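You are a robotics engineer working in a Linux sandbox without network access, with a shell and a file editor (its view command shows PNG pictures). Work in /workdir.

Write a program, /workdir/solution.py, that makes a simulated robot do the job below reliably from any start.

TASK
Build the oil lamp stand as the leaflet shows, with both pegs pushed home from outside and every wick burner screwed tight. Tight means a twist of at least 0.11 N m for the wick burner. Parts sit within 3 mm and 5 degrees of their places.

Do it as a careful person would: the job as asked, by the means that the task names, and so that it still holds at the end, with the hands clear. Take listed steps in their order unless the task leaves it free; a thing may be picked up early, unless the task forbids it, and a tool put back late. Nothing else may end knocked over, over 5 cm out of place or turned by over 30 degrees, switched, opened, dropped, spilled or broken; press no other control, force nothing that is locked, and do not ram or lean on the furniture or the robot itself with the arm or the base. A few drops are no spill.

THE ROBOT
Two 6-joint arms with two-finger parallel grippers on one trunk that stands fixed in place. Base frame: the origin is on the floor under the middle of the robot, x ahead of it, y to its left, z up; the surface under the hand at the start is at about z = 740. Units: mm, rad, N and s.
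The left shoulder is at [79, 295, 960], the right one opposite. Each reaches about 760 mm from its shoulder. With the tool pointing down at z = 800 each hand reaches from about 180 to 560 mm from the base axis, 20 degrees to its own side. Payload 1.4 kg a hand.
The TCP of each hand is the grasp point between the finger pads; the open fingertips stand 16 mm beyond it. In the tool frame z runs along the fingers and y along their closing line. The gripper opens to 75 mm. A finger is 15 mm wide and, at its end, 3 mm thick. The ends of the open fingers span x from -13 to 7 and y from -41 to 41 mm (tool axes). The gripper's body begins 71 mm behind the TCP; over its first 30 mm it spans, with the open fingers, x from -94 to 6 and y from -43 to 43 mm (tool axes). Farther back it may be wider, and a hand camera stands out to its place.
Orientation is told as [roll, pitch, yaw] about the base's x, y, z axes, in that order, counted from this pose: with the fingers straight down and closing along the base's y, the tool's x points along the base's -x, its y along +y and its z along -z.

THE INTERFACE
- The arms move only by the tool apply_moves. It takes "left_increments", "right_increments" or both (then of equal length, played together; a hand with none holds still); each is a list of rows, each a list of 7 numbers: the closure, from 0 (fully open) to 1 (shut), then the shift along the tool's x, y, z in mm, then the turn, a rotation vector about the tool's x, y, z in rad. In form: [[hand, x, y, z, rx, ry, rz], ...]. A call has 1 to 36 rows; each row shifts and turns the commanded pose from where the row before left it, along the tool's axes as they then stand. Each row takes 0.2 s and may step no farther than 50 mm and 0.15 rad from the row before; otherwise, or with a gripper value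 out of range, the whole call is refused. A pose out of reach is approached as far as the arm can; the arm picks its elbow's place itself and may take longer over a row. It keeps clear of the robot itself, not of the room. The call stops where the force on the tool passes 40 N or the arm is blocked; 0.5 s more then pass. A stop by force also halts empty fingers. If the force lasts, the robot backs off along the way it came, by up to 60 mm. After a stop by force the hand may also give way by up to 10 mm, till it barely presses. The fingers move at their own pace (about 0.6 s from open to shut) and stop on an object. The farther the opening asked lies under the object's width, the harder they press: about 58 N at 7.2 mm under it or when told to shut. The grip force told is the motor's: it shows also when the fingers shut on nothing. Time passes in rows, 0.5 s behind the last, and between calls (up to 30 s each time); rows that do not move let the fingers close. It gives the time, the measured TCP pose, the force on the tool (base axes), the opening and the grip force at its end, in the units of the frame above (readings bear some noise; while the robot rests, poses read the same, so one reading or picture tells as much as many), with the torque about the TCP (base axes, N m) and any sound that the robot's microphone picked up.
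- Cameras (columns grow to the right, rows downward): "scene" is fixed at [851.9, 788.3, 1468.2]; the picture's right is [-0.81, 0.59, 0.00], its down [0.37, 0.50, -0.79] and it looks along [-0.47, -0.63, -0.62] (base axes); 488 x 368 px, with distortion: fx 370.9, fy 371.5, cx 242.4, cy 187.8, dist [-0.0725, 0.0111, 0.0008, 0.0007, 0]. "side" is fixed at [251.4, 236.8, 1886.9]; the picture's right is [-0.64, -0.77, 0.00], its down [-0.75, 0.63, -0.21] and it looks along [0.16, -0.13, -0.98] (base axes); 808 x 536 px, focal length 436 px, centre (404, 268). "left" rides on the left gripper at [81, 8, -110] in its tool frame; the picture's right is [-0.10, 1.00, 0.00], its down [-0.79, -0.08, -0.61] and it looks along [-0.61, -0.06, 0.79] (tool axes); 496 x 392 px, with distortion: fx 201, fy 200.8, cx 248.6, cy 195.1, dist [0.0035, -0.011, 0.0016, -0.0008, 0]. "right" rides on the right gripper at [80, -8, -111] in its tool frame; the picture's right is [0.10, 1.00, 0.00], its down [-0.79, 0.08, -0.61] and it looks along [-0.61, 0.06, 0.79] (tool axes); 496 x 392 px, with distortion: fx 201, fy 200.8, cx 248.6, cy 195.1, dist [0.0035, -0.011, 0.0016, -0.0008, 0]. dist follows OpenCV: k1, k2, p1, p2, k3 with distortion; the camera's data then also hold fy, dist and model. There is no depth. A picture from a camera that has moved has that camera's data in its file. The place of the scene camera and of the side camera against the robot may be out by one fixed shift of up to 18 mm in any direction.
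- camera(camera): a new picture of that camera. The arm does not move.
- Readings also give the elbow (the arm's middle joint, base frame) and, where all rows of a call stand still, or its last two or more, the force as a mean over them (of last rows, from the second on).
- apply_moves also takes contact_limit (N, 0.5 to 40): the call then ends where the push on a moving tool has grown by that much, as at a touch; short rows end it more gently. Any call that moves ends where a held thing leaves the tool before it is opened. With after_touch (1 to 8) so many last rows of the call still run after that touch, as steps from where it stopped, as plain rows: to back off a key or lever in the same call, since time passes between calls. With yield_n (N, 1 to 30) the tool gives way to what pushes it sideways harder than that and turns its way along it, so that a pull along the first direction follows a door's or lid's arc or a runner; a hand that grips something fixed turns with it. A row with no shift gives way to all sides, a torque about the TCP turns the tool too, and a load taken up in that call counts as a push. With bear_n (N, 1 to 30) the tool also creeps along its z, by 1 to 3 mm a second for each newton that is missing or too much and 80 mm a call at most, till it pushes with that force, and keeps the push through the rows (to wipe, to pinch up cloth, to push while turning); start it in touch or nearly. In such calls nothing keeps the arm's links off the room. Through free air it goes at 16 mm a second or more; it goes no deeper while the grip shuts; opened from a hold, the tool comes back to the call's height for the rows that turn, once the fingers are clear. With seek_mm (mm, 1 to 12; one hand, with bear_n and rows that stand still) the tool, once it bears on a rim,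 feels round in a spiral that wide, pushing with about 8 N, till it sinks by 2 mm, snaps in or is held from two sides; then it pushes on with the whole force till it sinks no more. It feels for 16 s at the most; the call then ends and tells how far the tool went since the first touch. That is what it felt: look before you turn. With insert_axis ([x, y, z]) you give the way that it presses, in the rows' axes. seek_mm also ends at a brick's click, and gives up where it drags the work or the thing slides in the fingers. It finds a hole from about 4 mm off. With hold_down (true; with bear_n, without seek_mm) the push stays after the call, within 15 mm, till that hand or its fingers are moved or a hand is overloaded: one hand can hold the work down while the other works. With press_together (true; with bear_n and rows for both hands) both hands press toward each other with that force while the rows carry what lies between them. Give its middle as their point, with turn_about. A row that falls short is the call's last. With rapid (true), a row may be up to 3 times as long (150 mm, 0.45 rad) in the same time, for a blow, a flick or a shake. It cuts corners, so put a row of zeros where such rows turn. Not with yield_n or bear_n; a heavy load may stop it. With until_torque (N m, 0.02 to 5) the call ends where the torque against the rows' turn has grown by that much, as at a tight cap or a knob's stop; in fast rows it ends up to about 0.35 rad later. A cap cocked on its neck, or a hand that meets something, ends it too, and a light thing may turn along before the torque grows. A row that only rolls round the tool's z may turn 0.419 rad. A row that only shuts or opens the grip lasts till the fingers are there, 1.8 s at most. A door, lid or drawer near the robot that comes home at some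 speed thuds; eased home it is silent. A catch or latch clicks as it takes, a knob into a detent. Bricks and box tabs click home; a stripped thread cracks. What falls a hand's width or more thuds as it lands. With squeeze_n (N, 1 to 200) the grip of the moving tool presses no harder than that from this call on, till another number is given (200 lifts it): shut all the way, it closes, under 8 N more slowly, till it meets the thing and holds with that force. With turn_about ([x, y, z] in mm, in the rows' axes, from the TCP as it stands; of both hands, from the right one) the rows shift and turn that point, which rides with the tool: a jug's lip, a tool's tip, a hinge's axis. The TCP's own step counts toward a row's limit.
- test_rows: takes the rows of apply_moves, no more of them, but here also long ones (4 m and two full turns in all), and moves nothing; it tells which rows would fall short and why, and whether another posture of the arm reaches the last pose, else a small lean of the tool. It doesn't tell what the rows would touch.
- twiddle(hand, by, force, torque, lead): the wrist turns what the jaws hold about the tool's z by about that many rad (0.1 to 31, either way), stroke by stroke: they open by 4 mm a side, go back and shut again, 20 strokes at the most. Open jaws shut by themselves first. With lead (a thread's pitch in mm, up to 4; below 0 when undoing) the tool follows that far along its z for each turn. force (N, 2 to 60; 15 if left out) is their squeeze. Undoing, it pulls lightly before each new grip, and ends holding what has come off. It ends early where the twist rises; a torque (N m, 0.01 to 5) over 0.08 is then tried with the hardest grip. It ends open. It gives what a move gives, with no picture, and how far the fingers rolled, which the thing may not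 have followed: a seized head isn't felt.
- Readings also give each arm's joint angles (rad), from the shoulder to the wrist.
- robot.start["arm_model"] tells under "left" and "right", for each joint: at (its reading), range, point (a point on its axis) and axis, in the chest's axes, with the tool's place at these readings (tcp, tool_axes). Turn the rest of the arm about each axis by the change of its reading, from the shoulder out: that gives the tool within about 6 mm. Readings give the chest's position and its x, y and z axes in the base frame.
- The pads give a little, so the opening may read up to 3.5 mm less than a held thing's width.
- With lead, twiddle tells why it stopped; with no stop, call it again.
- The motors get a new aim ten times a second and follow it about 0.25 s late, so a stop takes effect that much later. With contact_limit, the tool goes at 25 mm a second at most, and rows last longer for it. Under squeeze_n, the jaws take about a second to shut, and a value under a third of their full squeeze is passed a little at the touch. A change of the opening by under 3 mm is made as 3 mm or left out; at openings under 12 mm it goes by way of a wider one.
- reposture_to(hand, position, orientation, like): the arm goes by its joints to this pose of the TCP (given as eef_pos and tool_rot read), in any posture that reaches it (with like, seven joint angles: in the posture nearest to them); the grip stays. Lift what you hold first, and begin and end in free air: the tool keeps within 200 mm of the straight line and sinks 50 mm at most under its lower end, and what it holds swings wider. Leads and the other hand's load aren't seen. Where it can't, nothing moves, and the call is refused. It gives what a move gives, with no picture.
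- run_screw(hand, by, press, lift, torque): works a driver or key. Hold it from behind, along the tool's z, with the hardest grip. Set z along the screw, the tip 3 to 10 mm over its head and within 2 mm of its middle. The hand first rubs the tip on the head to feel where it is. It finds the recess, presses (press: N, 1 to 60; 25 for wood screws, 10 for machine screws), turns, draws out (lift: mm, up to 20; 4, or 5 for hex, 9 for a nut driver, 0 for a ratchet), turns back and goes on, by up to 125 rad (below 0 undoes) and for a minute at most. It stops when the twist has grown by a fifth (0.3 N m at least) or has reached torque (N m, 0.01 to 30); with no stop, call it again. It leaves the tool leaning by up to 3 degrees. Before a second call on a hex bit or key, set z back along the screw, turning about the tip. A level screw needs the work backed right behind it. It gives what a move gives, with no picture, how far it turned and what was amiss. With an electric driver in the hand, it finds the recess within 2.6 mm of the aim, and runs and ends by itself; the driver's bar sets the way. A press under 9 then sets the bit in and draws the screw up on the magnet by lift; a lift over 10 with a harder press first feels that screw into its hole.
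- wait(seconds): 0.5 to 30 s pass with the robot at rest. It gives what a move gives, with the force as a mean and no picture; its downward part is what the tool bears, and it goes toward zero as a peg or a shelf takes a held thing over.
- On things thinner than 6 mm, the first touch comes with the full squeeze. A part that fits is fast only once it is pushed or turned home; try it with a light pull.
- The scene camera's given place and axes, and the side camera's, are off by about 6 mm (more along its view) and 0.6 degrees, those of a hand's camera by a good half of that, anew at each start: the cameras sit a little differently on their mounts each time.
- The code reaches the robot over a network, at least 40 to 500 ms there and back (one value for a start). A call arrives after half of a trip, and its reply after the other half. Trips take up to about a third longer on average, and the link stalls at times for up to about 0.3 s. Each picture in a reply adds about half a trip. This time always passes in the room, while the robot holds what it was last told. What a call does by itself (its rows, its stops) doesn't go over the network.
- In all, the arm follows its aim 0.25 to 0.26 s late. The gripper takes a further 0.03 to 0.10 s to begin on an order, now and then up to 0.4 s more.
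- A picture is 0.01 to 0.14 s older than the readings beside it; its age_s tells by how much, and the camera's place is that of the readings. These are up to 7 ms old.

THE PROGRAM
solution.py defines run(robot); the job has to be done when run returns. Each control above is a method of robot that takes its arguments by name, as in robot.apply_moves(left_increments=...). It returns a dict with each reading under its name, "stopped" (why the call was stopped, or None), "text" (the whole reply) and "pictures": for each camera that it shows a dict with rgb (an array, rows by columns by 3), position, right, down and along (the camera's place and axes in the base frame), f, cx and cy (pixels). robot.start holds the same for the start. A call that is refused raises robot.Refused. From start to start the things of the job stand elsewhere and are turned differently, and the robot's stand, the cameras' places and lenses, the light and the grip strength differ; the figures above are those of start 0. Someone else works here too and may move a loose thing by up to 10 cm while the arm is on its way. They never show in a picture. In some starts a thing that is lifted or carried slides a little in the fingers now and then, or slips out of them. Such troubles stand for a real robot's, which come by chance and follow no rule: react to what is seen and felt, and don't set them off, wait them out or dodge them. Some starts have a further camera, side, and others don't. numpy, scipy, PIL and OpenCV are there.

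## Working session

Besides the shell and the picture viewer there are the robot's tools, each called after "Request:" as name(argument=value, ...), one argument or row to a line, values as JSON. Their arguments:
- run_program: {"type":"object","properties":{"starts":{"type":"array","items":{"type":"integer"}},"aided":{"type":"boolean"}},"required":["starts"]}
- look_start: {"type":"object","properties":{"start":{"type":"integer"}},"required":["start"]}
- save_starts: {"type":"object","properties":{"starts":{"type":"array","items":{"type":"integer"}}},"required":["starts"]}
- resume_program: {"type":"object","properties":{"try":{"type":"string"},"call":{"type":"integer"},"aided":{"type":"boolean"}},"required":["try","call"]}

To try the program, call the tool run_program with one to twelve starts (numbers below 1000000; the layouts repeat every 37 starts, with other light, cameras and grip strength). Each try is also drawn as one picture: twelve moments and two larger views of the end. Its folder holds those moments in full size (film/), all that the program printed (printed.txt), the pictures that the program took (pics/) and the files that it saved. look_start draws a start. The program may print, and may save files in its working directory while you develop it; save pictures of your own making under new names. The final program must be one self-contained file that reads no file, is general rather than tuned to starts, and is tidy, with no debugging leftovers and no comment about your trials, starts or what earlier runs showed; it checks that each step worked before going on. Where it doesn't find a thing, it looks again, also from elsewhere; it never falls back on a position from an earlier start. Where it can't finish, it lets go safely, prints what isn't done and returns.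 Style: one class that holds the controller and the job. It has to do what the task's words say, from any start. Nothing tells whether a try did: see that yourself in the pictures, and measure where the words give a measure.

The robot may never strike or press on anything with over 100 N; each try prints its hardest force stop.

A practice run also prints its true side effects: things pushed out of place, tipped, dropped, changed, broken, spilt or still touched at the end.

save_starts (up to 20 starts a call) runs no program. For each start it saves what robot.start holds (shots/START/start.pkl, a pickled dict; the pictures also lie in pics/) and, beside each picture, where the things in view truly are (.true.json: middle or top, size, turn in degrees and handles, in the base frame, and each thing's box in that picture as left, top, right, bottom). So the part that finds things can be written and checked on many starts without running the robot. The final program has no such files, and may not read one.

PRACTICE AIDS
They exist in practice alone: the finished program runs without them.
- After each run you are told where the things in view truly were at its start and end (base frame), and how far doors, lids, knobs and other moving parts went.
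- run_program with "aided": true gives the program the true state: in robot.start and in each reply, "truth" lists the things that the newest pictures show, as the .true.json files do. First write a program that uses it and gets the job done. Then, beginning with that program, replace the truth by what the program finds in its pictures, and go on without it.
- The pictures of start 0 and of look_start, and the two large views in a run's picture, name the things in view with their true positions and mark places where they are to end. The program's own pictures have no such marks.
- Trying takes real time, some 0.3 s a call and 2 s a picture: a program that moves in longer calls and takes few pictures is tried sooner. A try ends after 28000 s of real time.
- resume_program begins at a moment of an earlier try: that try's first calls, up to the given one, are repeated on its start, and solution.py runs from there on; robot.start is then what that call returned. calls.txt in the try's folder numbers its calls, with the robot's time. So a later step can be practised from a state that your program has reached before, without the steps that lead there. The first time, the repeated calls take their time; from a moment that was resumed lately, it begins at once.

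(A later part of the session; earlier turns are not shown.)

Request:
run_program(
  starts=[2,6,27,15],
)

```text
start 2: the program ran to its end; ended at 2107 s after 1093 calls; force stops 0; side effects: none; picture: runs/030_start2/film.png
truly, at the start (base frame, mm): lamp stand base middle [456.0, -8.0, 755.0], turned -88.0 degrees; lamp rail middle [327.0, 12.0, 749.0], turned -87.0 degrees; stand post middle [567.0, 16.0, 796.0], turned -144.0 degrees; locking peg middle [244.0, 170.0, 748.0], turned -94.0 degrees; stand post middle [299.0, -338.0, 796.0], turned -166.0 degrees; locking peg middle [238.0, -9.0, 748.0], turned -83.0 degrees; green oil lamp middle [456.0, 414.0, 766.0], turned 78.0 degrees; glass chimney middle [556.0, 177.0, 771.0], turned 41.0 degrees; yellow oil lamp middle [600.0, 300.0, 766.0], turned -78.0 degrees; glass chimney middle [314.0, 494.0, 771.0], turned 32.0 degrees; yellow oil lamp middle [365.0, -288.0, 766.0], turned 89.0 degrees; glass chimney middle [607.0, -313.0, 771.0], turned 3.0 degrees; green oil lamp middle [407.0, -467.0, 766.0], turned -136.0 degrees; glass chimney middle [434.0, -355.0, 771.0], turned -17.0 degrees; crescent finial middle [274.0, -418.0, 828.0], turned 94.0 degrees; wick burner middle [353.0, 334.0, 757.0], turned 103.0 degrees
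truly, at the end (base frame, mm): lamp stand base middle [456.0, -8.0, 755.0], turned -88.0 degrees; lamp rail middle [456.0, -8.0, 827.0], turned -88.0 degrees; stand post middle [450.0, 169.0, 804.0], turned -88.0 degrees; locking peg middle [450.0, 176.0, 844.0], turned 92.0 degrees; stand post middle [462.0, -186.0, 804.0], turned -88.0 degrees; locking peg middle [462.0, -193.0, 844.0], turned 92.0 degrees; green oil lamp middle [453.0, 117.0, 850.0], turned -126.0 degrees; glass chimney middle [457.0, 39.0, 897.0], turned 47.0 degrees; yellow oil lamp middle [456.0, 40.0, 850.0], turned 3.0 degrees; glass chimney middle [453.0, 118.0, 897.0], turned -34.0 degrees; yellow oil lamp middle [458.0, -55.0, 850.0], turned -161.0 degrees; glass chimney middle [459.0, -54.0, 897.0], turned 29.0 degrees; green oil lamp middle [459.0, -134.0, 850.0], turned 11.0 degrees; glass chimney middle [460.0, -133.0, 897.0], turned 45.0 degrees; crescent finial middle [456.0, -8.0, 912.0], turned -89.0 degrees; wick burner middle [453.0, 117.0, 884.0], turned -82.0 degrees
Setback: the chimney is not where it was
Setback: the chimney does not sit right
The lamp stand is built.

start 6: the program ran to its end; ended at 2673 s after 1278 calls; force stops 0; side effects: pelita moon is still touched; picture: runs/030_start6/film.png
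truly, at the start (base frame, mm): lamp stand base middle [466.0, -29.0, 755.0], turned -92.0 degrees; lamp rail middle [343.0, 33.0, 749.0], turned -85.0 degrees; stand post middle [437.0, 265.0, 796.0], turned 161.0 degrees; locking peg middle [221.0, 91.0, 748.0], turned -78.0 degrees; stand post middle [428.0, -466.0, 796.0], turned 45.0 degrees; locking peg middle [249.0, -48.0, 748.0], turned -78.0 degrees; green oil lamp middle [378.0, 454.0, 766.0], turned -173.0 degrees; glass chimney middle [358.0, 381.0, 771.0], turned -15.0 degrees; yellow oil lamp middle [616.0, 367.0, 766.0], turned -84.0 degrees; glass chimney middle [572.0, 227.0, 771.0], turned -179.0 degrees; yellow oil lamp middle [584.0, 19.0, 766.0], turned -28.0 degrees; glass chimney middle [254.0, -156.0, 771.0], turned -135.0 degrees; green oil lamp middle [306.0, -402.0, 766.0], turned -16.0 degrees; glass chimney middle [463.0, -328.0, 771.0], turned -28.0 degrees; crescent finial middle [566.0, -130.0, 828.0], turned -81.0 degrees; wick burner middle [446.0, 404.0, 757.0], turned 126.0 degrees
truly, at the end (base frame, mm): lamp stand base middle [466.0, -28.0, 755.0], turned -92.0 degrees; lamp rail middle [465.0, -28.0, 827.0], turned -92.0 degrees; stand post middle [472.0, 150.0, 804.0], turned 88.0 degrees; locking peg middle [472.0, 157.0, 844.0], turned 88.0 degrees; stand post middle [460.0, -206.0, 804.0], turned 88.0 degrees; locking peg middle [460.0, -212.0, 844.0], turned 88.0 degrees; green oil lamp middle [469.0, 98.0, 850.0], turned -159.0 degrees; glass chimney middle [470.0, 99.0, 897.0], turned -66.0 degrees; yellow oil lamp middle [467.0, 20.0, 850.0], turned -154.0 degrees; glass chimney middle [467.0, 20.0, 897.0], turned -125.0 degrees; yellow oil lamp middle [462.0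, -76.0, 850.0], turned -32.0 degrees; glass chimney middle [459.0, -152.0, 897.0], turned -179.0 degrees; green oil lamp middle [460.0, -153.0, 850.0], turned 10.0 degrees; glass chimney middle [462.0, -76.0, 897.0], turned 3.0 degrees; crescent finial middle [494.0, -11.0, 939.0], turned -93.0 degrees; wick burner middle [469.0, 98.0, 884.0], turned 158.0 degrees
Setback: the chimney does not sit right
Setback: no clear way for the left arm
Setback: the chimney is not where it was
Setback: the chimney does not sit right
Setback: out of the right arm's reach
Setback: out of the right arm's reach
Setback: out of the right arm's reach
Setback: out of the right arm's reach
Setback: out of the right arm's reach
Setback: out of the right arm's reach
Setback: out of the right arm's reach
Setback: out of the right arm's reach
Setback: out of the right arm's reach
Setback: out of the right arm's reach
Not done: finial

start 27: the program ran to its end; ended at 2983 s after 1290 calls; force stops 0; side effects: none; picture: runs/030_start27/film.png
truly, at the start (base frame, mm): lamp stand base middle [401.0, -47.0, 755.0], turned -90.0 degrees; lamp rail middle [300.0, -20.0, 749.0], turned -92.0 degrees; stand post middle [316.0, 224.0, 796.0], turned -20.0 degrees; locking peg middle [212.0, -50.0, 748.0], turned -75.0 degrees; stand post middle [397.0, -314.0, 796.0], turned 55.0 degrees; locking peg middle [229.0, -229.0, 748.0], turned -103.0 degrees; green oil lamp middle [525.0, 415.0, 766.0], turned 46.0 degrees; glass chimney middle [283.0, 304.0, 771.0], turned -35.0 degrees; yellow oil lamp middle [458.0, 250.0, 766.0], turned 118.0 degrees; glass chimney middle [378.0, 328.0, 771.0], turned 41.0 degrees; yellow oil lamp middle [346.0, -500.0, 766.0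], turned 47.0 degrees; glass chimney middle [622.0, -275.0, 771.0], turned 49.0 degrees; green oil lamp middle [332.0, -379.0, 766.0], turned 2.0 degrees; glass chimney middle [524.0, -120.0, 771.0], turned -1.0 degrees; crescent finial middle [288.0, -270.0, 828.0], turned -131.0 degrees; wick burner middle [404.0, 445.0, 757.0], turned -91.0 degrees
truly, at the end (base frame, mm): lamp stand base middle [401.0, -5.0, 755.0], turned -90.0 degrees; lamp rail middle [400.0, -4.0, 827.0], turned -90.0 degrees; stand post middle [402.0, 173.0, 804.0], turned -90.0 degrees; locking peg middle [402.0, 181.0, 844.0], turned 90.0 degrees; stand post middle [399.0, -183.0, 804.0], turned 90.0 degrees; locking peg middle [400.0, -189.0, 844.0], turned 89.0 degrees; green oil lamp middle [402.0, 120.0, 850.0], turned -3.0 degrees; glass chimney middle [283.0, 304.0, 771.0], turned -35.0 degrees; yellow oil lamp middle [400.0, 44.0, 850.0], turned 23.0 degrees; glass chimney middle [378.0, 328.0, 771.0], turned 41.0 degrees; yellow oil lamp middle [400.0, -53.0, 850.0], turned 95.0 degrees; glass chimney middle [622.0, -275.0, 771.0], turned 49.0 degrees; green oil lamp middle [399.0, -130.0, 850.0], turned -59.0 degrees; glass chimney middle [524.0, -120.0, 771.0], turned -1.0 degrees; crescent finial middle [288.0, -270.0, 828.0], turned -131.0 degrees; wick burner middle [400.0, 44.0, 884.0], turned 177.0 degrees
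Setback: a peg is not home yet
Setback: a peg is not home yet
Setback: a peg is not home yet
Setback: a peg is not home yet
Setback: a peg is not home yet
Setback: a peg is not home yet
Setback: a peg is not home yet
Setback: a peg is not home yet
Setback: a peg is not home yet
Setback: the burner is not where it was
Setback: the burner is not found
Setback: the hand does not get to the burner
Setback: the burner is not where it was
Setback: the hand does not get to the burner
Setback: the burner is not where it was
Setback: the burner is not found
Setback: the burner is not found
Setback: the hand does not get to the burner
Setback: the burner is not where it was
Not done: burner, chimney, chimney, chimney, chimney, finial

start 15: the program ran to its end; ended at 3577 s after 1951 calls; force stops 0; side effects: none; picture: runs/030_start15/film.png
truly, at the start (base frame, mm): lamp stand base middle [456.0, 20.0, 755.0], turned -90.0 degrees; lamp rail middle [334.0, 25.0, 749.0], turned -92.0 degrees; stand post middle [556.0, 43.0, 796.0], turned 114.0 degrees; locking peg middle [237.0, 22.0, 748.0], turned -114.0 degrees; stand post middle [559.0, -13.0, 796.0], turned 150.0 degrees; locking peg middle [254.0, -76.0, 748.0], turned -103.0 degrees; green oil lamp middle [577.0, 174.0, 766.0], turned 91.0 degrees; glass chimney middle [403.0, 308.0, 771.0], turned 64.0 degrees; yellow oil lamp middle [322.0, 466.0, 766.0], turned 27.0 degrees; glass chimney middle [394.0, 441.0, 771.0], turned -68.0 degrees; yellow oil lamp middle [325.0, -261.0, 766.0], turned 78.0 degrees; glass chimney middle [401.0, -329.0, 771.0], turned -12.0 degrees; green oil lamp middle [438.0, -259.0, 766.0], turned -24.0 degrees; glass chimney middle [595.0, -225.0,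 771.0], turned -138.0 degrees; crescent finial middle [460.0, -424.0, 828.0], turned 13.0 degrees; wick burner middle [228.0, 220.0, 757.0], turned 85.0 degrees
truly, at the end (base frame, mm): lamp stand base middle [456.0, 20.0, 755.0], turned -90.0 degrees; lamp rail middle [456.0, 19.0, 827.0], turned -90.0 degrees; stand post middle [457.0, 197.0, 804.0], turned 90.0 degrees; locking peg middle [456.0, -165.0, 844.0], turned -90.0 degrees; stand post middle [456.0, -159.0, 804.0], turned 90.0 degrees; locking peg middle [457.0, 204.0, 844.0], turned -90.0 degrees; green oil lamp middle [455.0, -106.0, 850.0], turned 84.0 degrees; glass chimney middle [403.0, 308.0, 771.0], turned 64.0 degrees; yellow oil lamp middle [455.0, 67.0, 850.0], turned -2.0 degrees; glass chimney middle [394.0, 441.0, 771.0], turned -68.0 degrees; yellow oil lamp middle [456.0, -29.0, 850.0], turned 101.0 degrees; glass chimney middle [394.0, -343.0, 771.0], turned -24.0 degrees; green oil lamp middle [316.0, -173.0, 762.0], turned 3.0 degrees; glass chimney middle [595.0, -225.0, 771.0], turned -138.0 degrees; crescent finial middle [460.0, -424.0, 828.0], turned 13.0 degrees; wick burner middle [228.0, 220.0, 757.0], turned 85.0 degrees
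Setback: the post does not find its seat
Setback: the post does not find its seat
Setback: the arm met something
Setback: the green does not find its seat
Setback: the green does not find its seat
Setback: the fingers missed the green
Setback: the green does not find its seat
Setback: the green does not find its seat
Setback: the green is not seen in the hand
Setback: the green is not seen in the hand
Setback: the green is not seen in the hand
Setback: the green is not seen in the hand
Not done: green, burner, burner, burner, burner, chimney, chimney, chimney, chimney, finial
```

```bash
cd /workdir && ls && wc -l src/*.py && cat /tmp/dry.txt | tail -30
```

```text
__pycache__
build.sh
dev
ed.py
kin0.py
m.sh
mont.py
pics
runs
shots
solution.py
src
st.py
start0
v
   473 src/a_geo.py
   303 src/b_see.py
   384 src/c_est.py
   228 src/d_mov.py
   345 src/e_grip.py
   416 src/f_job.py
  2149 total
28 120s p49 m54 poL poR peL | [('Setback: there is no room to work', 10), ('Not done: peg, peg, green, yellow, yellow, green, burner, burner, burn', 1)] 
32 37s p233 m317 poR poL peL peR* peR grR yeL yeR grL buL s10 buR s10 buL s10 buL s10 chL chR chL chL fiL | ok 
34 28s p222 m311 poL poR peR peL yeL grL grR yeL buR s10 buL s10 buR s10 buL s11 chR chL chR chL fiR | ok 
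35 24s p9 m16 poL | [('Setback: no grip reaches the post', 10), ('Not done: post, rail, peg, peg, green, yellow, yellow, green, burner, ', 1)] 
36 32s p234 m319 grR* poR poL peR peL grR grL yeL yeR buR s10 buR s11 buR s11 buL s11 chR chL chL chR fiR | ok 
0 35s p208 m302 poL poR peL peR yeL yeR grR grL buR s10 buL s10 buL s10 buL s11 chL chR chL | [('Setback: no grip reaches the chimney', 10), ('Not done: chimney, finial', 1)] 
1 33s p233 m319 poL poR peR peL* peL grL grR yeR yeL buL s10 buR s10 buL s10 buR s10 chR chL chR chL fiL | ok 
3 27s p225 m316 poL poR peL peR grL yeR yeL grR buL s10 buR s10 buL s10 buL s10 chL chR chL chR fiR | ok 
4 37s p240 m327 poR poL peL peR grR yeR grL yeL buR s10 buR s10 buL s10 buL s11 chL chR chL chR fiR* fiR* fiL | [('Setback: no clear way for the right arm', 1)] 
5 44s p240 m328 poL poR peR* peR peL* peL grR grL yeR yeL buL s10 buL s10 buL s10 buL s10 chR chL chL chR fiR | ok 
9 30s p224 m308 poR poL peR peL grR yeL yeR grL buL s10 buR s10 buL s10 buR s10 chL chL chR chR fiL | ok 
10 32s p221 m303 poL poL peL peL grL yeL grL yeR buR s10 buR s10 buL s10 buR s10 chL chL chR chR fiL | ok 
12 45s p238 m320 poL poL peR* peR peL* peL grL yeR yeL grL buL s10 buR s10 buR s10 buL s10 chL chL chR chR fiR | ok 
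13 28s p225 m308 poL poR peL peR yeR yeL grL grR buR s10 buR s10 buL s10 buL s10 chR chR chL chL fiR | ok 
14 40s p241 m325 poR poL peL* peL peL* peL yeL grL yeR grR buL s10 buL s10 buR s10 buR s10 chL chR chL chR fiR | ok 
15 27s p222 m305 poR poL peR peL yeR grR yeL grL buR s10 buL s10 buR s10 buR s10 chL chR chL chR fiR | ok {'pick>approach>glide:green': '0.1/502'}
23 26s p225 m310 poL poR peR peL grL grR yeR yeL buL s10 buL s10 buR s10 buR s11 chL chR chR chL fiR | ok 
24 32s p230 m314 poL poR peL peL* peR grR yeR yeL grL buR s10 buL s10 buR s10 buL s10 chL chL chR chR fiR | ok 
```

```bash
cd /workdir && cat src/a_geo.py
```

```text
"""Builds the oil lamp stand of the leaflet with two arms and their hand cameras.

Edge models of the parts are fitted to every picture. One Kalman filter holds the
poses of all parts and the errors of both arms, so that a held part can be brought
over its seat by sight. Units are mm, rad, N and s; poses are 4 x 4 matrices.
"""
import contextlib
import itertools
from types import SimpleNamespace as Record

import cv2
import numpy as np
from scipy import ndimage
from scipy.linalg import block_diag
from scipy.optimize import linear_sum_assignment
from scipy.sparse import csgraph
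from scipy.spatial.transform import Rotation

X, Y, Z = np.eye(3)
TABLE = 740.0
CLOTH = 2.3  # what is seen of the table lies this far above what carries the parts


# ---------------------------------------------------------------- rigid motion

def unit(vector):
    return vector / np.maximum(np.linalg.norm(vector, axis=-1, keepdims=True), 1e-9)


def skew(vector):
    return np.tensordot(vector, np.cross(np.eye(3)[:, None], np.eye(3)), 1).swapaxes(-1, -2)


def pose(rotation=np.eye(3), place=(0, 0, 0)):
    place = np.asarray(place, float)
    result = np.zeros(np.broadcast_shapes(rotation.shape[:-2], place.shape[:-1]) + (4, 4))
    result[..., :3, :3], result[..., :3, 3], result[..., 3, 3] = rotation, place, 1
    return result


def shift(place):
    return pose(place=place)


def spin(vector):
    vector = np.asarray(vector, float)
    angle = np.linalg.norm(vector, axis=-1)[..., None, None]
    cross = skew(unit(vector))
    return pose(np.eye(3) + np.sin(angle) * cross + (1 - np.cos(angle)) * cross @ cross)


def turns(count):
    return spin(np.arange(count)[:, None] * 2 * np.pi / count * Z)


def inverse(frame):
    back = frame[..., :3, :3].swapaxes(-1, -2)
    return pose(back, -(back @ frame[..., :3, 3:])[..., 0])


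def apply(frame, points):
    return points @ frame[..., :3, :3].swapaxes(-1, -2) + frame[..., None, :3, 3]


def nudged(frame, step):
    """The frame shifted by step[:3] and turned about its own origin by step[3:]."""
    return pose(spin(step[..., 3:])[..., :3, :3] @ frame[..., :3, :3],
                frame[..., :3, 3] + step[..., :3])


def difference(frame, origin):
    """The step that takes origin to frame."""
    turn = Rotation.from_matrix(frame[:3, :3] @ origin[:3, :3].T).as_rotvec()
    return np.r_[frame[:3, 3] - origin[:3, 3], turn]


def between(start, end):
    """Poses on the straight way from one pose to another, without the first."""
    step = difference(end, start)
    count = int(np.linalg.norm(step * [1, 1, 1, 200, 200, 200]) / 8) + 2
    return nudged(start, np.linspace(0, 1, count)[1:, None] * step)


def lever(offset):
    """Maps a step of one frame to the step of a frame that rides on it at this offset."""
    result = np.eye(6)
    result[:3, 3:] = -skew(offset)
    return result


def twice(rotation):
    return np.kron(np.eye(2), rotation)


def spread(along, about):
    """A covariance from the standard deviations of a shift and of a turn."""
    return np.diag(np.r_[np.broadcast_to(along, 3), np.broadcast_to(about, 3)] ** 2.0)


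def ramp(value, low, high):
    return np.clip((value - low) / (high - low), 0, 1)


# ---------------------------------------------------------------- the arms

DOWN = spin(np.pi * Y)
SQUARE = np.array([0, 0, 0.5, 0.5, 0.5, 0]) * np.pi  # posture in which the next two are given
PIVOTS = np.array([[0, 0, -41], [20, 0, 0], [20, 0, 264], [265, 0, 324], [265, 0, 250],
                   [265, 0, 214.7]])
TOOL = shift([221, 0, 83.7]) @ DOWN
LOWEST = np.array([-2.583, -1.536, 0.035, -1.536, 0.035, -2.059])
HIGHEST = np.array([3.019, 2.059, 3.054, 1.536, 3.107, 2.059])
STIFFNESS = np.array([80, 80, 80, 10, 10, 10]) * 1e3  # N mm for one radian
STICTION = np.array([6, 20, 18, 14, 10, 11]) * 1e-3  # lag that friction leaves in each joint
SWEEP = np.array([450, 450, 400, 250, 200, 130])  # about how far the hand goes for one radian
OPENING = 75.0


def shoulder(side):
    return np.array([60.0, 300.0 * side, 960.0])


def joint_axes(side):
    return np.array([-side * Z, Y, Y, Y, side * X, side * Z])


def links(side, joints):
    """How each of the six links is displaced from the square posture."""
    turns = shift(PIVOTS) @ spin((joints - SQUARE)[..., None] * joint_axes(side)) @ shift(-PIVOTS)
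    frames = [shift(shoulder(side))]
    for index in range(6):
        frames.append(frames[-1] @ turns[..., index, :, :])
    return np.stack(frames[1:], -3)


def forward(side, joints):
    return links(side, joints)[..., 5, :, :] @ TOOL


def jacobian(side, joints):
    frames = links(side, joints)
    axes = (frames[..., :3, :3] @ joint_axes(side)[..., None])[..., 0]
    reach = (frames[..., 5:, :, :] @ TOOL)[..., :3, 3] - apply(frames, PIVOTS[:, None])[..., 0, :]
    return np.concatenate([np.cross(axes, reach), axes], -1).swapaxes(-1, -2)


def backward(side, tool):
    """Joint angles for tool poses; NaN where the arm is too short."""
    wrist = apply(tool, np.array([[-44, 0, -166.3]]))[..., 0, :] - shoulder(side)
    swing = np.arctan2(wrist[..., 1], wrist[..., 0])
    hand = spin(-swing[..., None] * Z) @ tool @ DOWN
    pitch = np.arctan2(hand[..., 0, 2], hand[..., 2, 2])
    out = np.hypot(wrist[..., 0], wrist[..., 1]) - 20 + 74 * np.sin(pitch)
    up = wrist[..., 2] + 74 * np.cos(pitch)
    upper, fore = 264.0, np.hypot(245, 60)
    cosine = (out ** 2 + up ** 2 - upper ** 2 - fore ** 2) / (2 * upper * fore)
    bend = np.arccos(np.where(np.abs(cosine) < 1, cosine, np.nan))
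    lift = np.arctan2(out, up) - np.arctan2(fore * np.sin(bend), upper + fore * np.cos(bend))
    elbow = bend + np.arctan2(60, 245)
    return np.stack([-side * swing, lift, elbow, pitch - lift - elbow + np.pi,
                     np.pi / 2 - side * np.arcsin(np.clip(hand[..., 1, 2], -1, 1)),
                     side * np.arctan2(hand[..., 1, 0], hand[..., 1, 1])], -1)


def sag(joints):
    """The lever of the hand's weight about each joint, in units of half a metre."""
    _, lift, elbow, wrist, roll, _ = np.moveaxis(joints, -1, 0)
    pitch = lift + elbow + wrist - np.pi
    hand = (74 + 66 * np.sin(roll)) * np.sin(pitch)
    fore = hand - 245 * np.sin(lift + elbow) + 60 * np.cos(lift + elbow)
    return np.stack([0 * lift, fore - 264 * np.sin(lift), fore, hand,
                     -66 * np.cos(pitch) * np.cos(roll), 0 * lift], -1) / 500


def aimed(place, heading, tilt):
    """A tool pose that closes level, faces the heading and leans forward by the tilt."""
    heading, tilt = np.asarray(heading, float), np.asarray(tilt, float)
    return shift(place) @ spin(heading[..., None] * Z) @ spin(-tilt[..., None] * Y) @ DOWN


def rows_between(tools):
    """The shifts and turns, in the tool's axes, from each of these poses to the next."""
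    steps = inverse(tools[:-1]) @ tools[1:]
    return np.column_stack([steps[:, :3, 3], Rotation.from_matrix(steps[:, :3, :3]).as_rotvec()])


# ---------------------------------------------------------------- shapes

OUTLINE, RIM, CREASE, SHEET = range(4)


def edge_rows(points, along, first, second, sort):
    """Samples of an edge: place, direction, the normals of its two faces, and its sort."""
    return np.column_stack([*(np.broadcast_to(part, points.shape)
                              for part in (points, along, first, second)),
                            np.full(len(points), sort)])


def line(start, end, first, second, sort=OUTLINE):
    start, end = np.asarray(start, float), np.asarray(end, float)
    length = np.linalg.norm(end - start)
    points = start + np.linspace(1, length - 1, max(2, int(length / 2)))[:, None] * unit(end - start)
    return Record(edges=edge_rows(points, unit(end - start), first, second, sort))


def ring(centre, radius, normal, sort=OUTLINE, arc=(0, 2 * np.pi), slope=0.0):
    count = int(max(16, radius * (arc[1] - arc[0]) / 2))
    first = X if abs(normal[2]) > 0.5 else Z
    angles = np.linspace(*arc, count, endpoint=False)[:, None]
    out = np.cos(angles) * first + np.sin(angles) * np.cross(normal, first)
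    return Record(edges=edge_rows(centre + radius * out, np.cross(normal, out),
                                  unit(normal + slope * out), out * np.sign(radius), sort))


def block(length, width, low, high, foot=True):
    half, centre = np.array([length, width, high - low]) / 2, (low + high) / 2 * Z
    edges = []
    for along, first, second in ((X, Y, Z), (Y, X, Z), (Z, X, Y)):
        for one, two in itertools.product((first, -first), (second, -second)):
            middle = centre + half * (one + two)
            if foot or two[2] >= 0:
                edges.append(line(middle - half * along, middle + half * along, one, two).edges)
    return Record(edges=np.concatenate(edges), solid=np.r_[centre, half, 0],
                  hulls=[centre + half * np.array(list(itertools.product((-1, 1), repeat=3)))])


def drum(radius, low, high, foot=True, slope=0.0):
    rings = [ring(high * Z, radius, Z, slope=slope)] + [ring(low * Z, radius, -Z)] * foot
    return Record(edges=np.concatenate([each.edges for each in rings]), wall=(radius, low, high),
                  solid=np.r_[(low + high) / 2 * Z, radius, radius, (high - low) / 2, 1],
                  hulls=[apply(turns(12), np.array([[radius, 0, low], [radius, 0, high]])).reshape(-1, 3)])


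def slot(centre, length, width):
    half = np.array([length, width, 0]) / 2
    sides = [line(centre + half * (out - along), centre + half * (out + along), Z, out, RIM)
             for out, along in ((X, Y), (-X, Y), (Y, X), (-Y, X))]
    return Record(edges=np.concatenate([each.edges for each in sides]))


def crescent(half=2.0):
    arcs = [ring(height * Z + half * face, radius, face, arc=arc) for face in (Y, -Y)
            for height, radius, arc in ((161.5, 22, (0.9, 5.4)), (169, -16.5, (-1.9, 1.9)))]
    corners = np.array([arc.edges[np.linspace(0, len(arc.edges) - 1, 7).astype(int), :3] for arc in arcs[:2]])
    slices = [corners[:, at:at + 2].reshape(4, 3) for at in range(6)]
    return Record(edges=np.concatenate([each.edges for each in arcs]), solid=np.r_[158 * Z, 22, half, 19, 0],
                  hulls=[np.concatenate([each, each * [1, -1, 1]]) for each in slices])


def shape(colour, *pieces):
    edges = np.concatenate([piece.edges for piece in pieces])
    solids = np.array([piece.solid for piece in pieces if hasattr(piece, "solid")])
    cells = np.floor(edges[:, :3] / 6)
    return Record(colour=colour, edges=edges, solids=solids,
                  hulls=[hull for piece in pieces for hull in getattr(piece, "hulls", [])],
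                  walls=[piece.wall for piece in pieces if hasattr(piece, "wall")],
                  skin=edges[np.unique(cells, axis=0, return_index=True)[1], :3])


POST_AT = 178.0
LAMPS_AT = {-125.0: "green", -48.0: "yellow", 48.0: "yellow", 125.0: "green"}
LAMP = drum(22, 0, 41.5), drum(9, 41.5, 52, foot=False)
SHAPES = {
    "base": shape("walnut", block(420, 100, 0, 30),
                  *(slot(x * X + 30 * Z, 24.8, 36.6) for x in (-POST_AT, POST_AT))),
    "rail": shape("beech", block(404, 56, 0, 18), ring(18 * Z, 7.2, Z, RIM),
                  *(slot(x * X + 18 * Z, 20.8, 22.8) for x in (-POST_AT, POST_AT)),
                  *(ring(x * X + 18 * Z, 22.8, Z, RIM) for x in LAMPS_AT)),
    "post": shape("walnut", block(24, 36, 0, 70), block(20, 22, 70, 112, foot=False),
                  *(ring(10 * out + 96.3 * Z, 4.2, out, RIM) for out in (X, -X))),
    "peg": shape("beech", drum(4, 0, 30), block(16, 16, 30, 52)),
    "green": shape("green", *LAMP),
    "yellow": shape("yellow", *LAMP),
    "burner": shape("yellow", drum(15, 0, 13.6, slope=0.3), drum(3.2, 20, 35, foot=False)),
    "chimney": shape("glass", drum(19, 0, 62)),
    "finial": shape("warm", drum(7, 0, 128), crescent()),
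}

ROUND = ("green", "yellow", "burner", "chimney")
COUNTS = {"base": 1, "rail": 1, "post": 2, "finial": 1, "green": 2, "yellow": 2, "burner": 4, "peg": 2,
          "chimney": 4}

# One finger in the tool frame, with y counted from its gripping face.
FINGER = np.array([[-75, 0, -60], [-34.9, 1, -20.6], [-19.2, 0, -2.2], [-7.9, -0.4, 9.2],
                   [6, -0.4, 10.3], [6, 2.1, 9.8], [6, 6.4, -15.2], [5.8, 15.6, -36.3],
                   [7, 22.9, -57.7], [7.3, 22.6, -68.1], [-4, 19, -82], [-50, 19, -85]])


def on_fingers(points, gap):
    return [(points + gap / 2 * Y) * [1, side, 1] for side in (1, -1)]


def finger_shape(gap):
    edges = []
    for side, corners in zip((1, -1), on_fingers(FINGER, gap)):
        for index, out in ((1, -Y), (2, -Y), (4, Z), (5, Y), (6, Y), (7, Y), (8, Y)):
            edges.append(line(corners[index], corners[index + 1], X, out * [1, side, 1], SHEET))
    return shape("black", *edges)


def finger_skin():
    """Points on the surface of one finger, as centres and radii."""
    heights, rear, thick = np.array([[14.5, 6, -3, -11, -20, -30, -40, -51, -63],
                                     [-9, -15, -23, -31, -40, -52, -66, -96, -96],
                                     [3, 3.5, 4.5, 7, 11, 15, 20, 25, 25]])
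    return np.array([(x, y, z, 0) for z, back, wide in zip(heights, rear, thick)
                     for x in np.linspace(6, back, 2 + int(-back / 14)) for y in (0, wide)])


FINGER_SKIN = finger_skin()
# Balls that enclose the hand (tool frame) and the links (square posture): centre and radius.
HAND_BALLS = np.array([*itertools.product((-86, -66, -46, -26, -6), (-32, -11, 11, 32), [-75], [13]),
                       *itertools.product([-44], [0], (-100, -125, -150, -175), [32]),
                       *itertools.product((-4, 12, 28, 44, 60), [0], [-118], [11]),
                       (-82, 0, -96, 19), (79, -8, -116, 18), (79, 8, -116, 18)])
LINK_BALLS = {1: np.array([[20, 0, 90, 50], [20, 0, 180, 50], [20, 0, 264, 55]]),
              2: np.array([[75, 0, 324, 45], [140, 0, 324, 42], [205, 0, 324, 42]]),
              3: np.array([[265, 0, 324, 45], [265, 0, 270, 42], [335, 0, 250, 48]])}
SHELF = shape("black", block(336, 854, 790, 863)), np.eye(4)  # with the margin that the robot keeps
TRUNK = [SHELF] + [(shape("black", drum(75, -100, -20)), shift(shoulder(side))) for side in (1, -1)]


def solids_of(bodies):
    """The boxes and cylinders of (shape, pose) pairs, ready for ray and distance tests."""
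    rows = [(frame, solid) for form, frame in bodies for solid in form.solids]
    frames = np.array([frame for frame, _ in rows]).reshape(-1, 4, 4)
    sizes = np.array([solid for _, solid in rows]).reshape(-1, 7)
    return Record(into=shift(-sizes[:, :3]) @ inverse(frames), half=sizes[:, None, 3:6],
                  round=sizes[:, 6] > 0)


def distance(points, solids):
    """Signed distance of each point from the nearest solid."""
    nearest, columns = np.full(len(points), 1e3, np.float32), np.ascontiguousarray(points.T, np.float32)
    for into, half, is_round in zip(np.float32(solids.into), np.float32(solids.half[:, 0]), solids.round):
        x, y, z = np.abs(into[:3, :3] @ columns + into[:3, 3:])
        x, y = (np.sqrt(x * x + y * y) - half[0], np.float32(-1e3)) if is_round else (x - half[0], y - half[1])
        z = z - half[2]
        outside = np.sqrt(np.maximum(x, 0) ** 2 + np.maximum(y, 0) ** 2 + np.maximum(z, 0) ** 2)
        nearest = np.minimum(nearest, outside + np.minimum(np.maximum(np.maximum(x, y), z), 0))
    return nearest


def hidden(points, eye, solids):
    """Which points have a solid between them and the eye."""
    start = apply(solids.into, points)
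    way = apply(solids.into, eye[None]) - start + 1e-9
    half = solids.half - 0.4
    one, two = (-half - start) / way, (half - start) / way
    enter, leave = np.minimum(one, two).max(-1), np.maximum(one, two).min(-1)
    flat = (way[..., :2] ** 2).sum(-1)
    middle = -(start[..., :2] * way[..., :2]).sum(-1) / flat
    chord = np.sqrt(np.maximum(
        middle ** 2 - ((start[..., :2] ** 2).sum(-1) - half[..., 0] ** 2) / flat, 0))
    chord[~solids.round] = np.inf
    enter, leave = np.maximum(enter, middle - chord), np.minimum(leave, middle + chord)
    return ((leave > np.maximum(enter, 0)) & (enter < 1)).any(0)


def visible_edges(form, eye):
    """Rows of place, direction, outward normal and sort for an eye in the shape's frame."""
    rows = form.edges
    sight = unit(eye - rows[:, :3])
    first, second = (sight * rows[:, 6:9]).sum(1), (sight * rows[:, 9:12]).sum(1)
    sort = rows[:, 12].copy()
    out = rows[:, 9:12] * np.where(sort == RIM, -1, 1)[:, None]
    out += rows[:, 6:9] * (sort == OUTLINE)[:, None]
    keep = np.where(sort == RIM, first > 0.15, (np.maximum(first, second) > 0.02) | (sort == SHEET))
    crease = (sort == OUTLINE) & (first > 0) & (second > 0)
    keep &= ~(crease & (np.minimum(first, second) < 0.12))
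    sort[crease], sort[sort == SHEET] = CREASE, OUTLINE
    result = [np.column_stack([rows[:, :6], out, sort])[keep]]
    for (radius, low, high), side in itertools.product(form.walls, (1, -1)):
        if np.hypot(*eye[:2]) > 1.2 * radius:
            angle = np.arctan2(eye[1], eye[0]) + side * np.arccos(radius / np.hypot(*eye[:2]))
            out = np.cos(angle) * X + np.sin(angle) * Y
            points = radius * out + np.arange(low + 1, high - 0.5, 2)[:, None] * Z
            result.append(np.column_stack([points, np.tile(np.r_[Z, out, OUTLINE], (len(points), 1))]))
    return np.concatenate(result)


# ---------------------------------------------------------------- grips

PINCH = np.array([-1, 0, 8])  # the point of the tool that takes hold
TILTS = np.radians([*range(-180, 180, 10), 45, 53, 56, 65])  # finer where the arm is stretched far


def hand_balls(gap):
    fingers = [np.column_stack([points, FINGER_SKIN[:, 3]]) for points in on_fingers(FINGER_SKIN[:, :3], gap)]
    return np.concatenate([*fingers, HAND_BALLS])


def grips(kind, *families):
    """Tool poses that fit on a part, from rows of the closing line's frame, width, place and cost."""
    result, part = [], solids_of([(SHAPES[kind], np.eye(4))])
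    for (turn, width, place, cost), tilt in itertools.product(families, TILTS):
        frame = shift(place) @ spin(np.radians(turn)) @ aimed((0, 0, 0), 0, tilt) @ shift(-PINCH)
        shut, wide = hand_balls(width + 1.5), hand_balls(min(width + 10, OPENING))
        balls = np.concatenate([shut, *(wide + [0, 0, -back, 2] for back in (0, 10, 20, 30))])
        if (distance(apply(frame, balls[:, :3]), part) > balls[:, 3]).all():
            result.append(Record(frame=frame, width=width, cost=cost))
    return result


def pushes():
    """Tool poses in which the shut fingertips touch the end of a peg."""
    result, peg, balls = [], solids_of([(SHAPES["peg"], np.eye(4))]), hand_balls(0)
    for tilt in range(-90, 91, 15):
        frame = aimed(52 * Z, 0, np.radians(tilt)) @ shift([-4 * np.sign(tilt), 0, -12])
        while (distance(apply(frame, balls[:, :3]), peg) < balls[:, 3]).any():
            frame = shift(0.5 * Z) @ frame
        result.append(Record(frame=frame, width=0, cost=abs(abs(tilt) - 60) / 30))
    return result


GRIPS = {kind: grips(kind, *families) for kind, families in {
    "rail": [(heading * Z, 56, [-x, 0, 11], heading / 90 + (145 - x) / 50)
             for heading in (0, 180) for x in (145, 120, 95)],
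    "post": [(0 * Z, 36, 48 * Z, 0), (90 * Z, 24, 48 * Z, 0),
             (0 * Z, 22, 88 * Z, 0.6), (90 * Z, 20, 88 * Z, 0.6)],
    "peg": [(0 * Z, 16, [x, 0, z], abs(x) / 5 + (z - 42) / 10) for x in (-3.5, -1.5, 1.5, 3.5) for z in (42, 47)]
           + [(turn * X, 52, [0, 2.5, 26], 3) for turn in (90, -90)],
    "green": [(0 * Z, 44, 24 * Z, 0), (0 * Z, 44, 32 * Z, 0.4), (0 * Z, 44, 40 * Z, 1.5), (0 * Z, 18, 54.2 * Z, 4)],
    "burner": [(0 * Z, 30, 10 * Z, 0), (0 * Z, 30, 12.5 * Z, 0.5)],
    "chimney": [(0 * Z, 38, 34 * Z, 0), (0 * Z, 38, 48 * Z, 0.4), (0 * Z, 38, 57 * Z, 1.5)],
    "finial": [(heading * Z, 14, z * Z, abs(z - 90) / 60) for heading in range(0, 180, 15) for z in (65, 90, 112)],
}.items()}
GRIPS["yellow"], GRIPS["push"] = GRIPS["green"], pushes()
# Far from the robot, the rail is taken by the wood between two of its recesses.
GRIPS["rail"] += [Record(frame=aimed([-86.5, 0, 17], heading, np.radians(tilt)) @ shift(-PINCH), width=36, cost=4)
                  for heading in (-np.pi / 2, np.pi / 2) for tilt in (15, 25, 35)]
SYMMETRIES = {kind: turns(24 if kind in ROUND else 4 if kind in ("peg", "push") else 2)
              for kind in {*SHAPES, *GRIPS}}


def rests(kind):
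    """The ways in which a part can stand or lie on a level top, about its middle."""
    lying = {"post": [(12, 0), (18, 90)], "peg": [(8, 0)], "green": [(22, 0)], "yellow": [(22, 0)],
             "burner": [(15, 0)], "chimney": [(19, 0)], "finial": [(7, 90)]}.get(kind, [])
    middle = SHAPES[kind].skin[:, 2].max() / 2
    poses = [shift(52 * Z) @ spin(np.pi * X) if kind == "peg" else np.eye(4)]
    poses += [shift(height * Z) @ spin(np.pi / 2 * Y) @ spin(np.radians(roll) * Z) @ shift(-middle * Z)
              for height, roll in lying]
    upright = turns(24)[:1 if kind in ROUND else 24 // len(SYMMETRIES[kind])]
    return [upright @ poses[0]] + [turns(16) @ each for each in poses[1:]]


RESTS = {kind: rests(kind) for kind in SHAPES}


def leaflet():
    """The seats of the parts, step by step.

    A seat is a frame on an earlier seat. A part that comes along the seat's z enters it
    at the height "rim", and the hand that brings it leaves it at the height "short".
    A seat yields to a touch by "give", and leaves its part so much "play" sideways.
    """
    def seat(kind, on, frame, rim, short=0.0, give=0.0, play=0.4):
        return Record(kind=kind, on=on, frame=frame, rim=rim, short=short, give=give, play=play,
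                      thing=None, done=False)

    base = seat("base", None, np.eye(4), 0)
    posts = [seat("post", base, shift([end * POST_AT, 0, 8]), 22) for end in (-1, 1)]
    rail = seat("rail", base, shift(78 * Z), 42)
    pegs = [seat("peg", post, shift([-20 * end, 0, 96.3]) @ spin(end * np.pi / 2 * Y), 30, 12, 8)
            for end, post in zip((-1, 1), posts)]
    lamps = [seat(colour, rail, shift([x, 0, 6]), 12) for x, colour in LAMPS_AT.items()]
    return [[base], posts, [rail], pegs, lamps,
            [seat("burner", lamp, shift(42.3 * Z), 9.7, 6.2) for lamp in lamps],
            [seat("chimney", lamp, shift(42 * Z), 14, play=2) for lamp in lamps],
            [seat("finial", rail, shift(6 * Z), 12)]]
```

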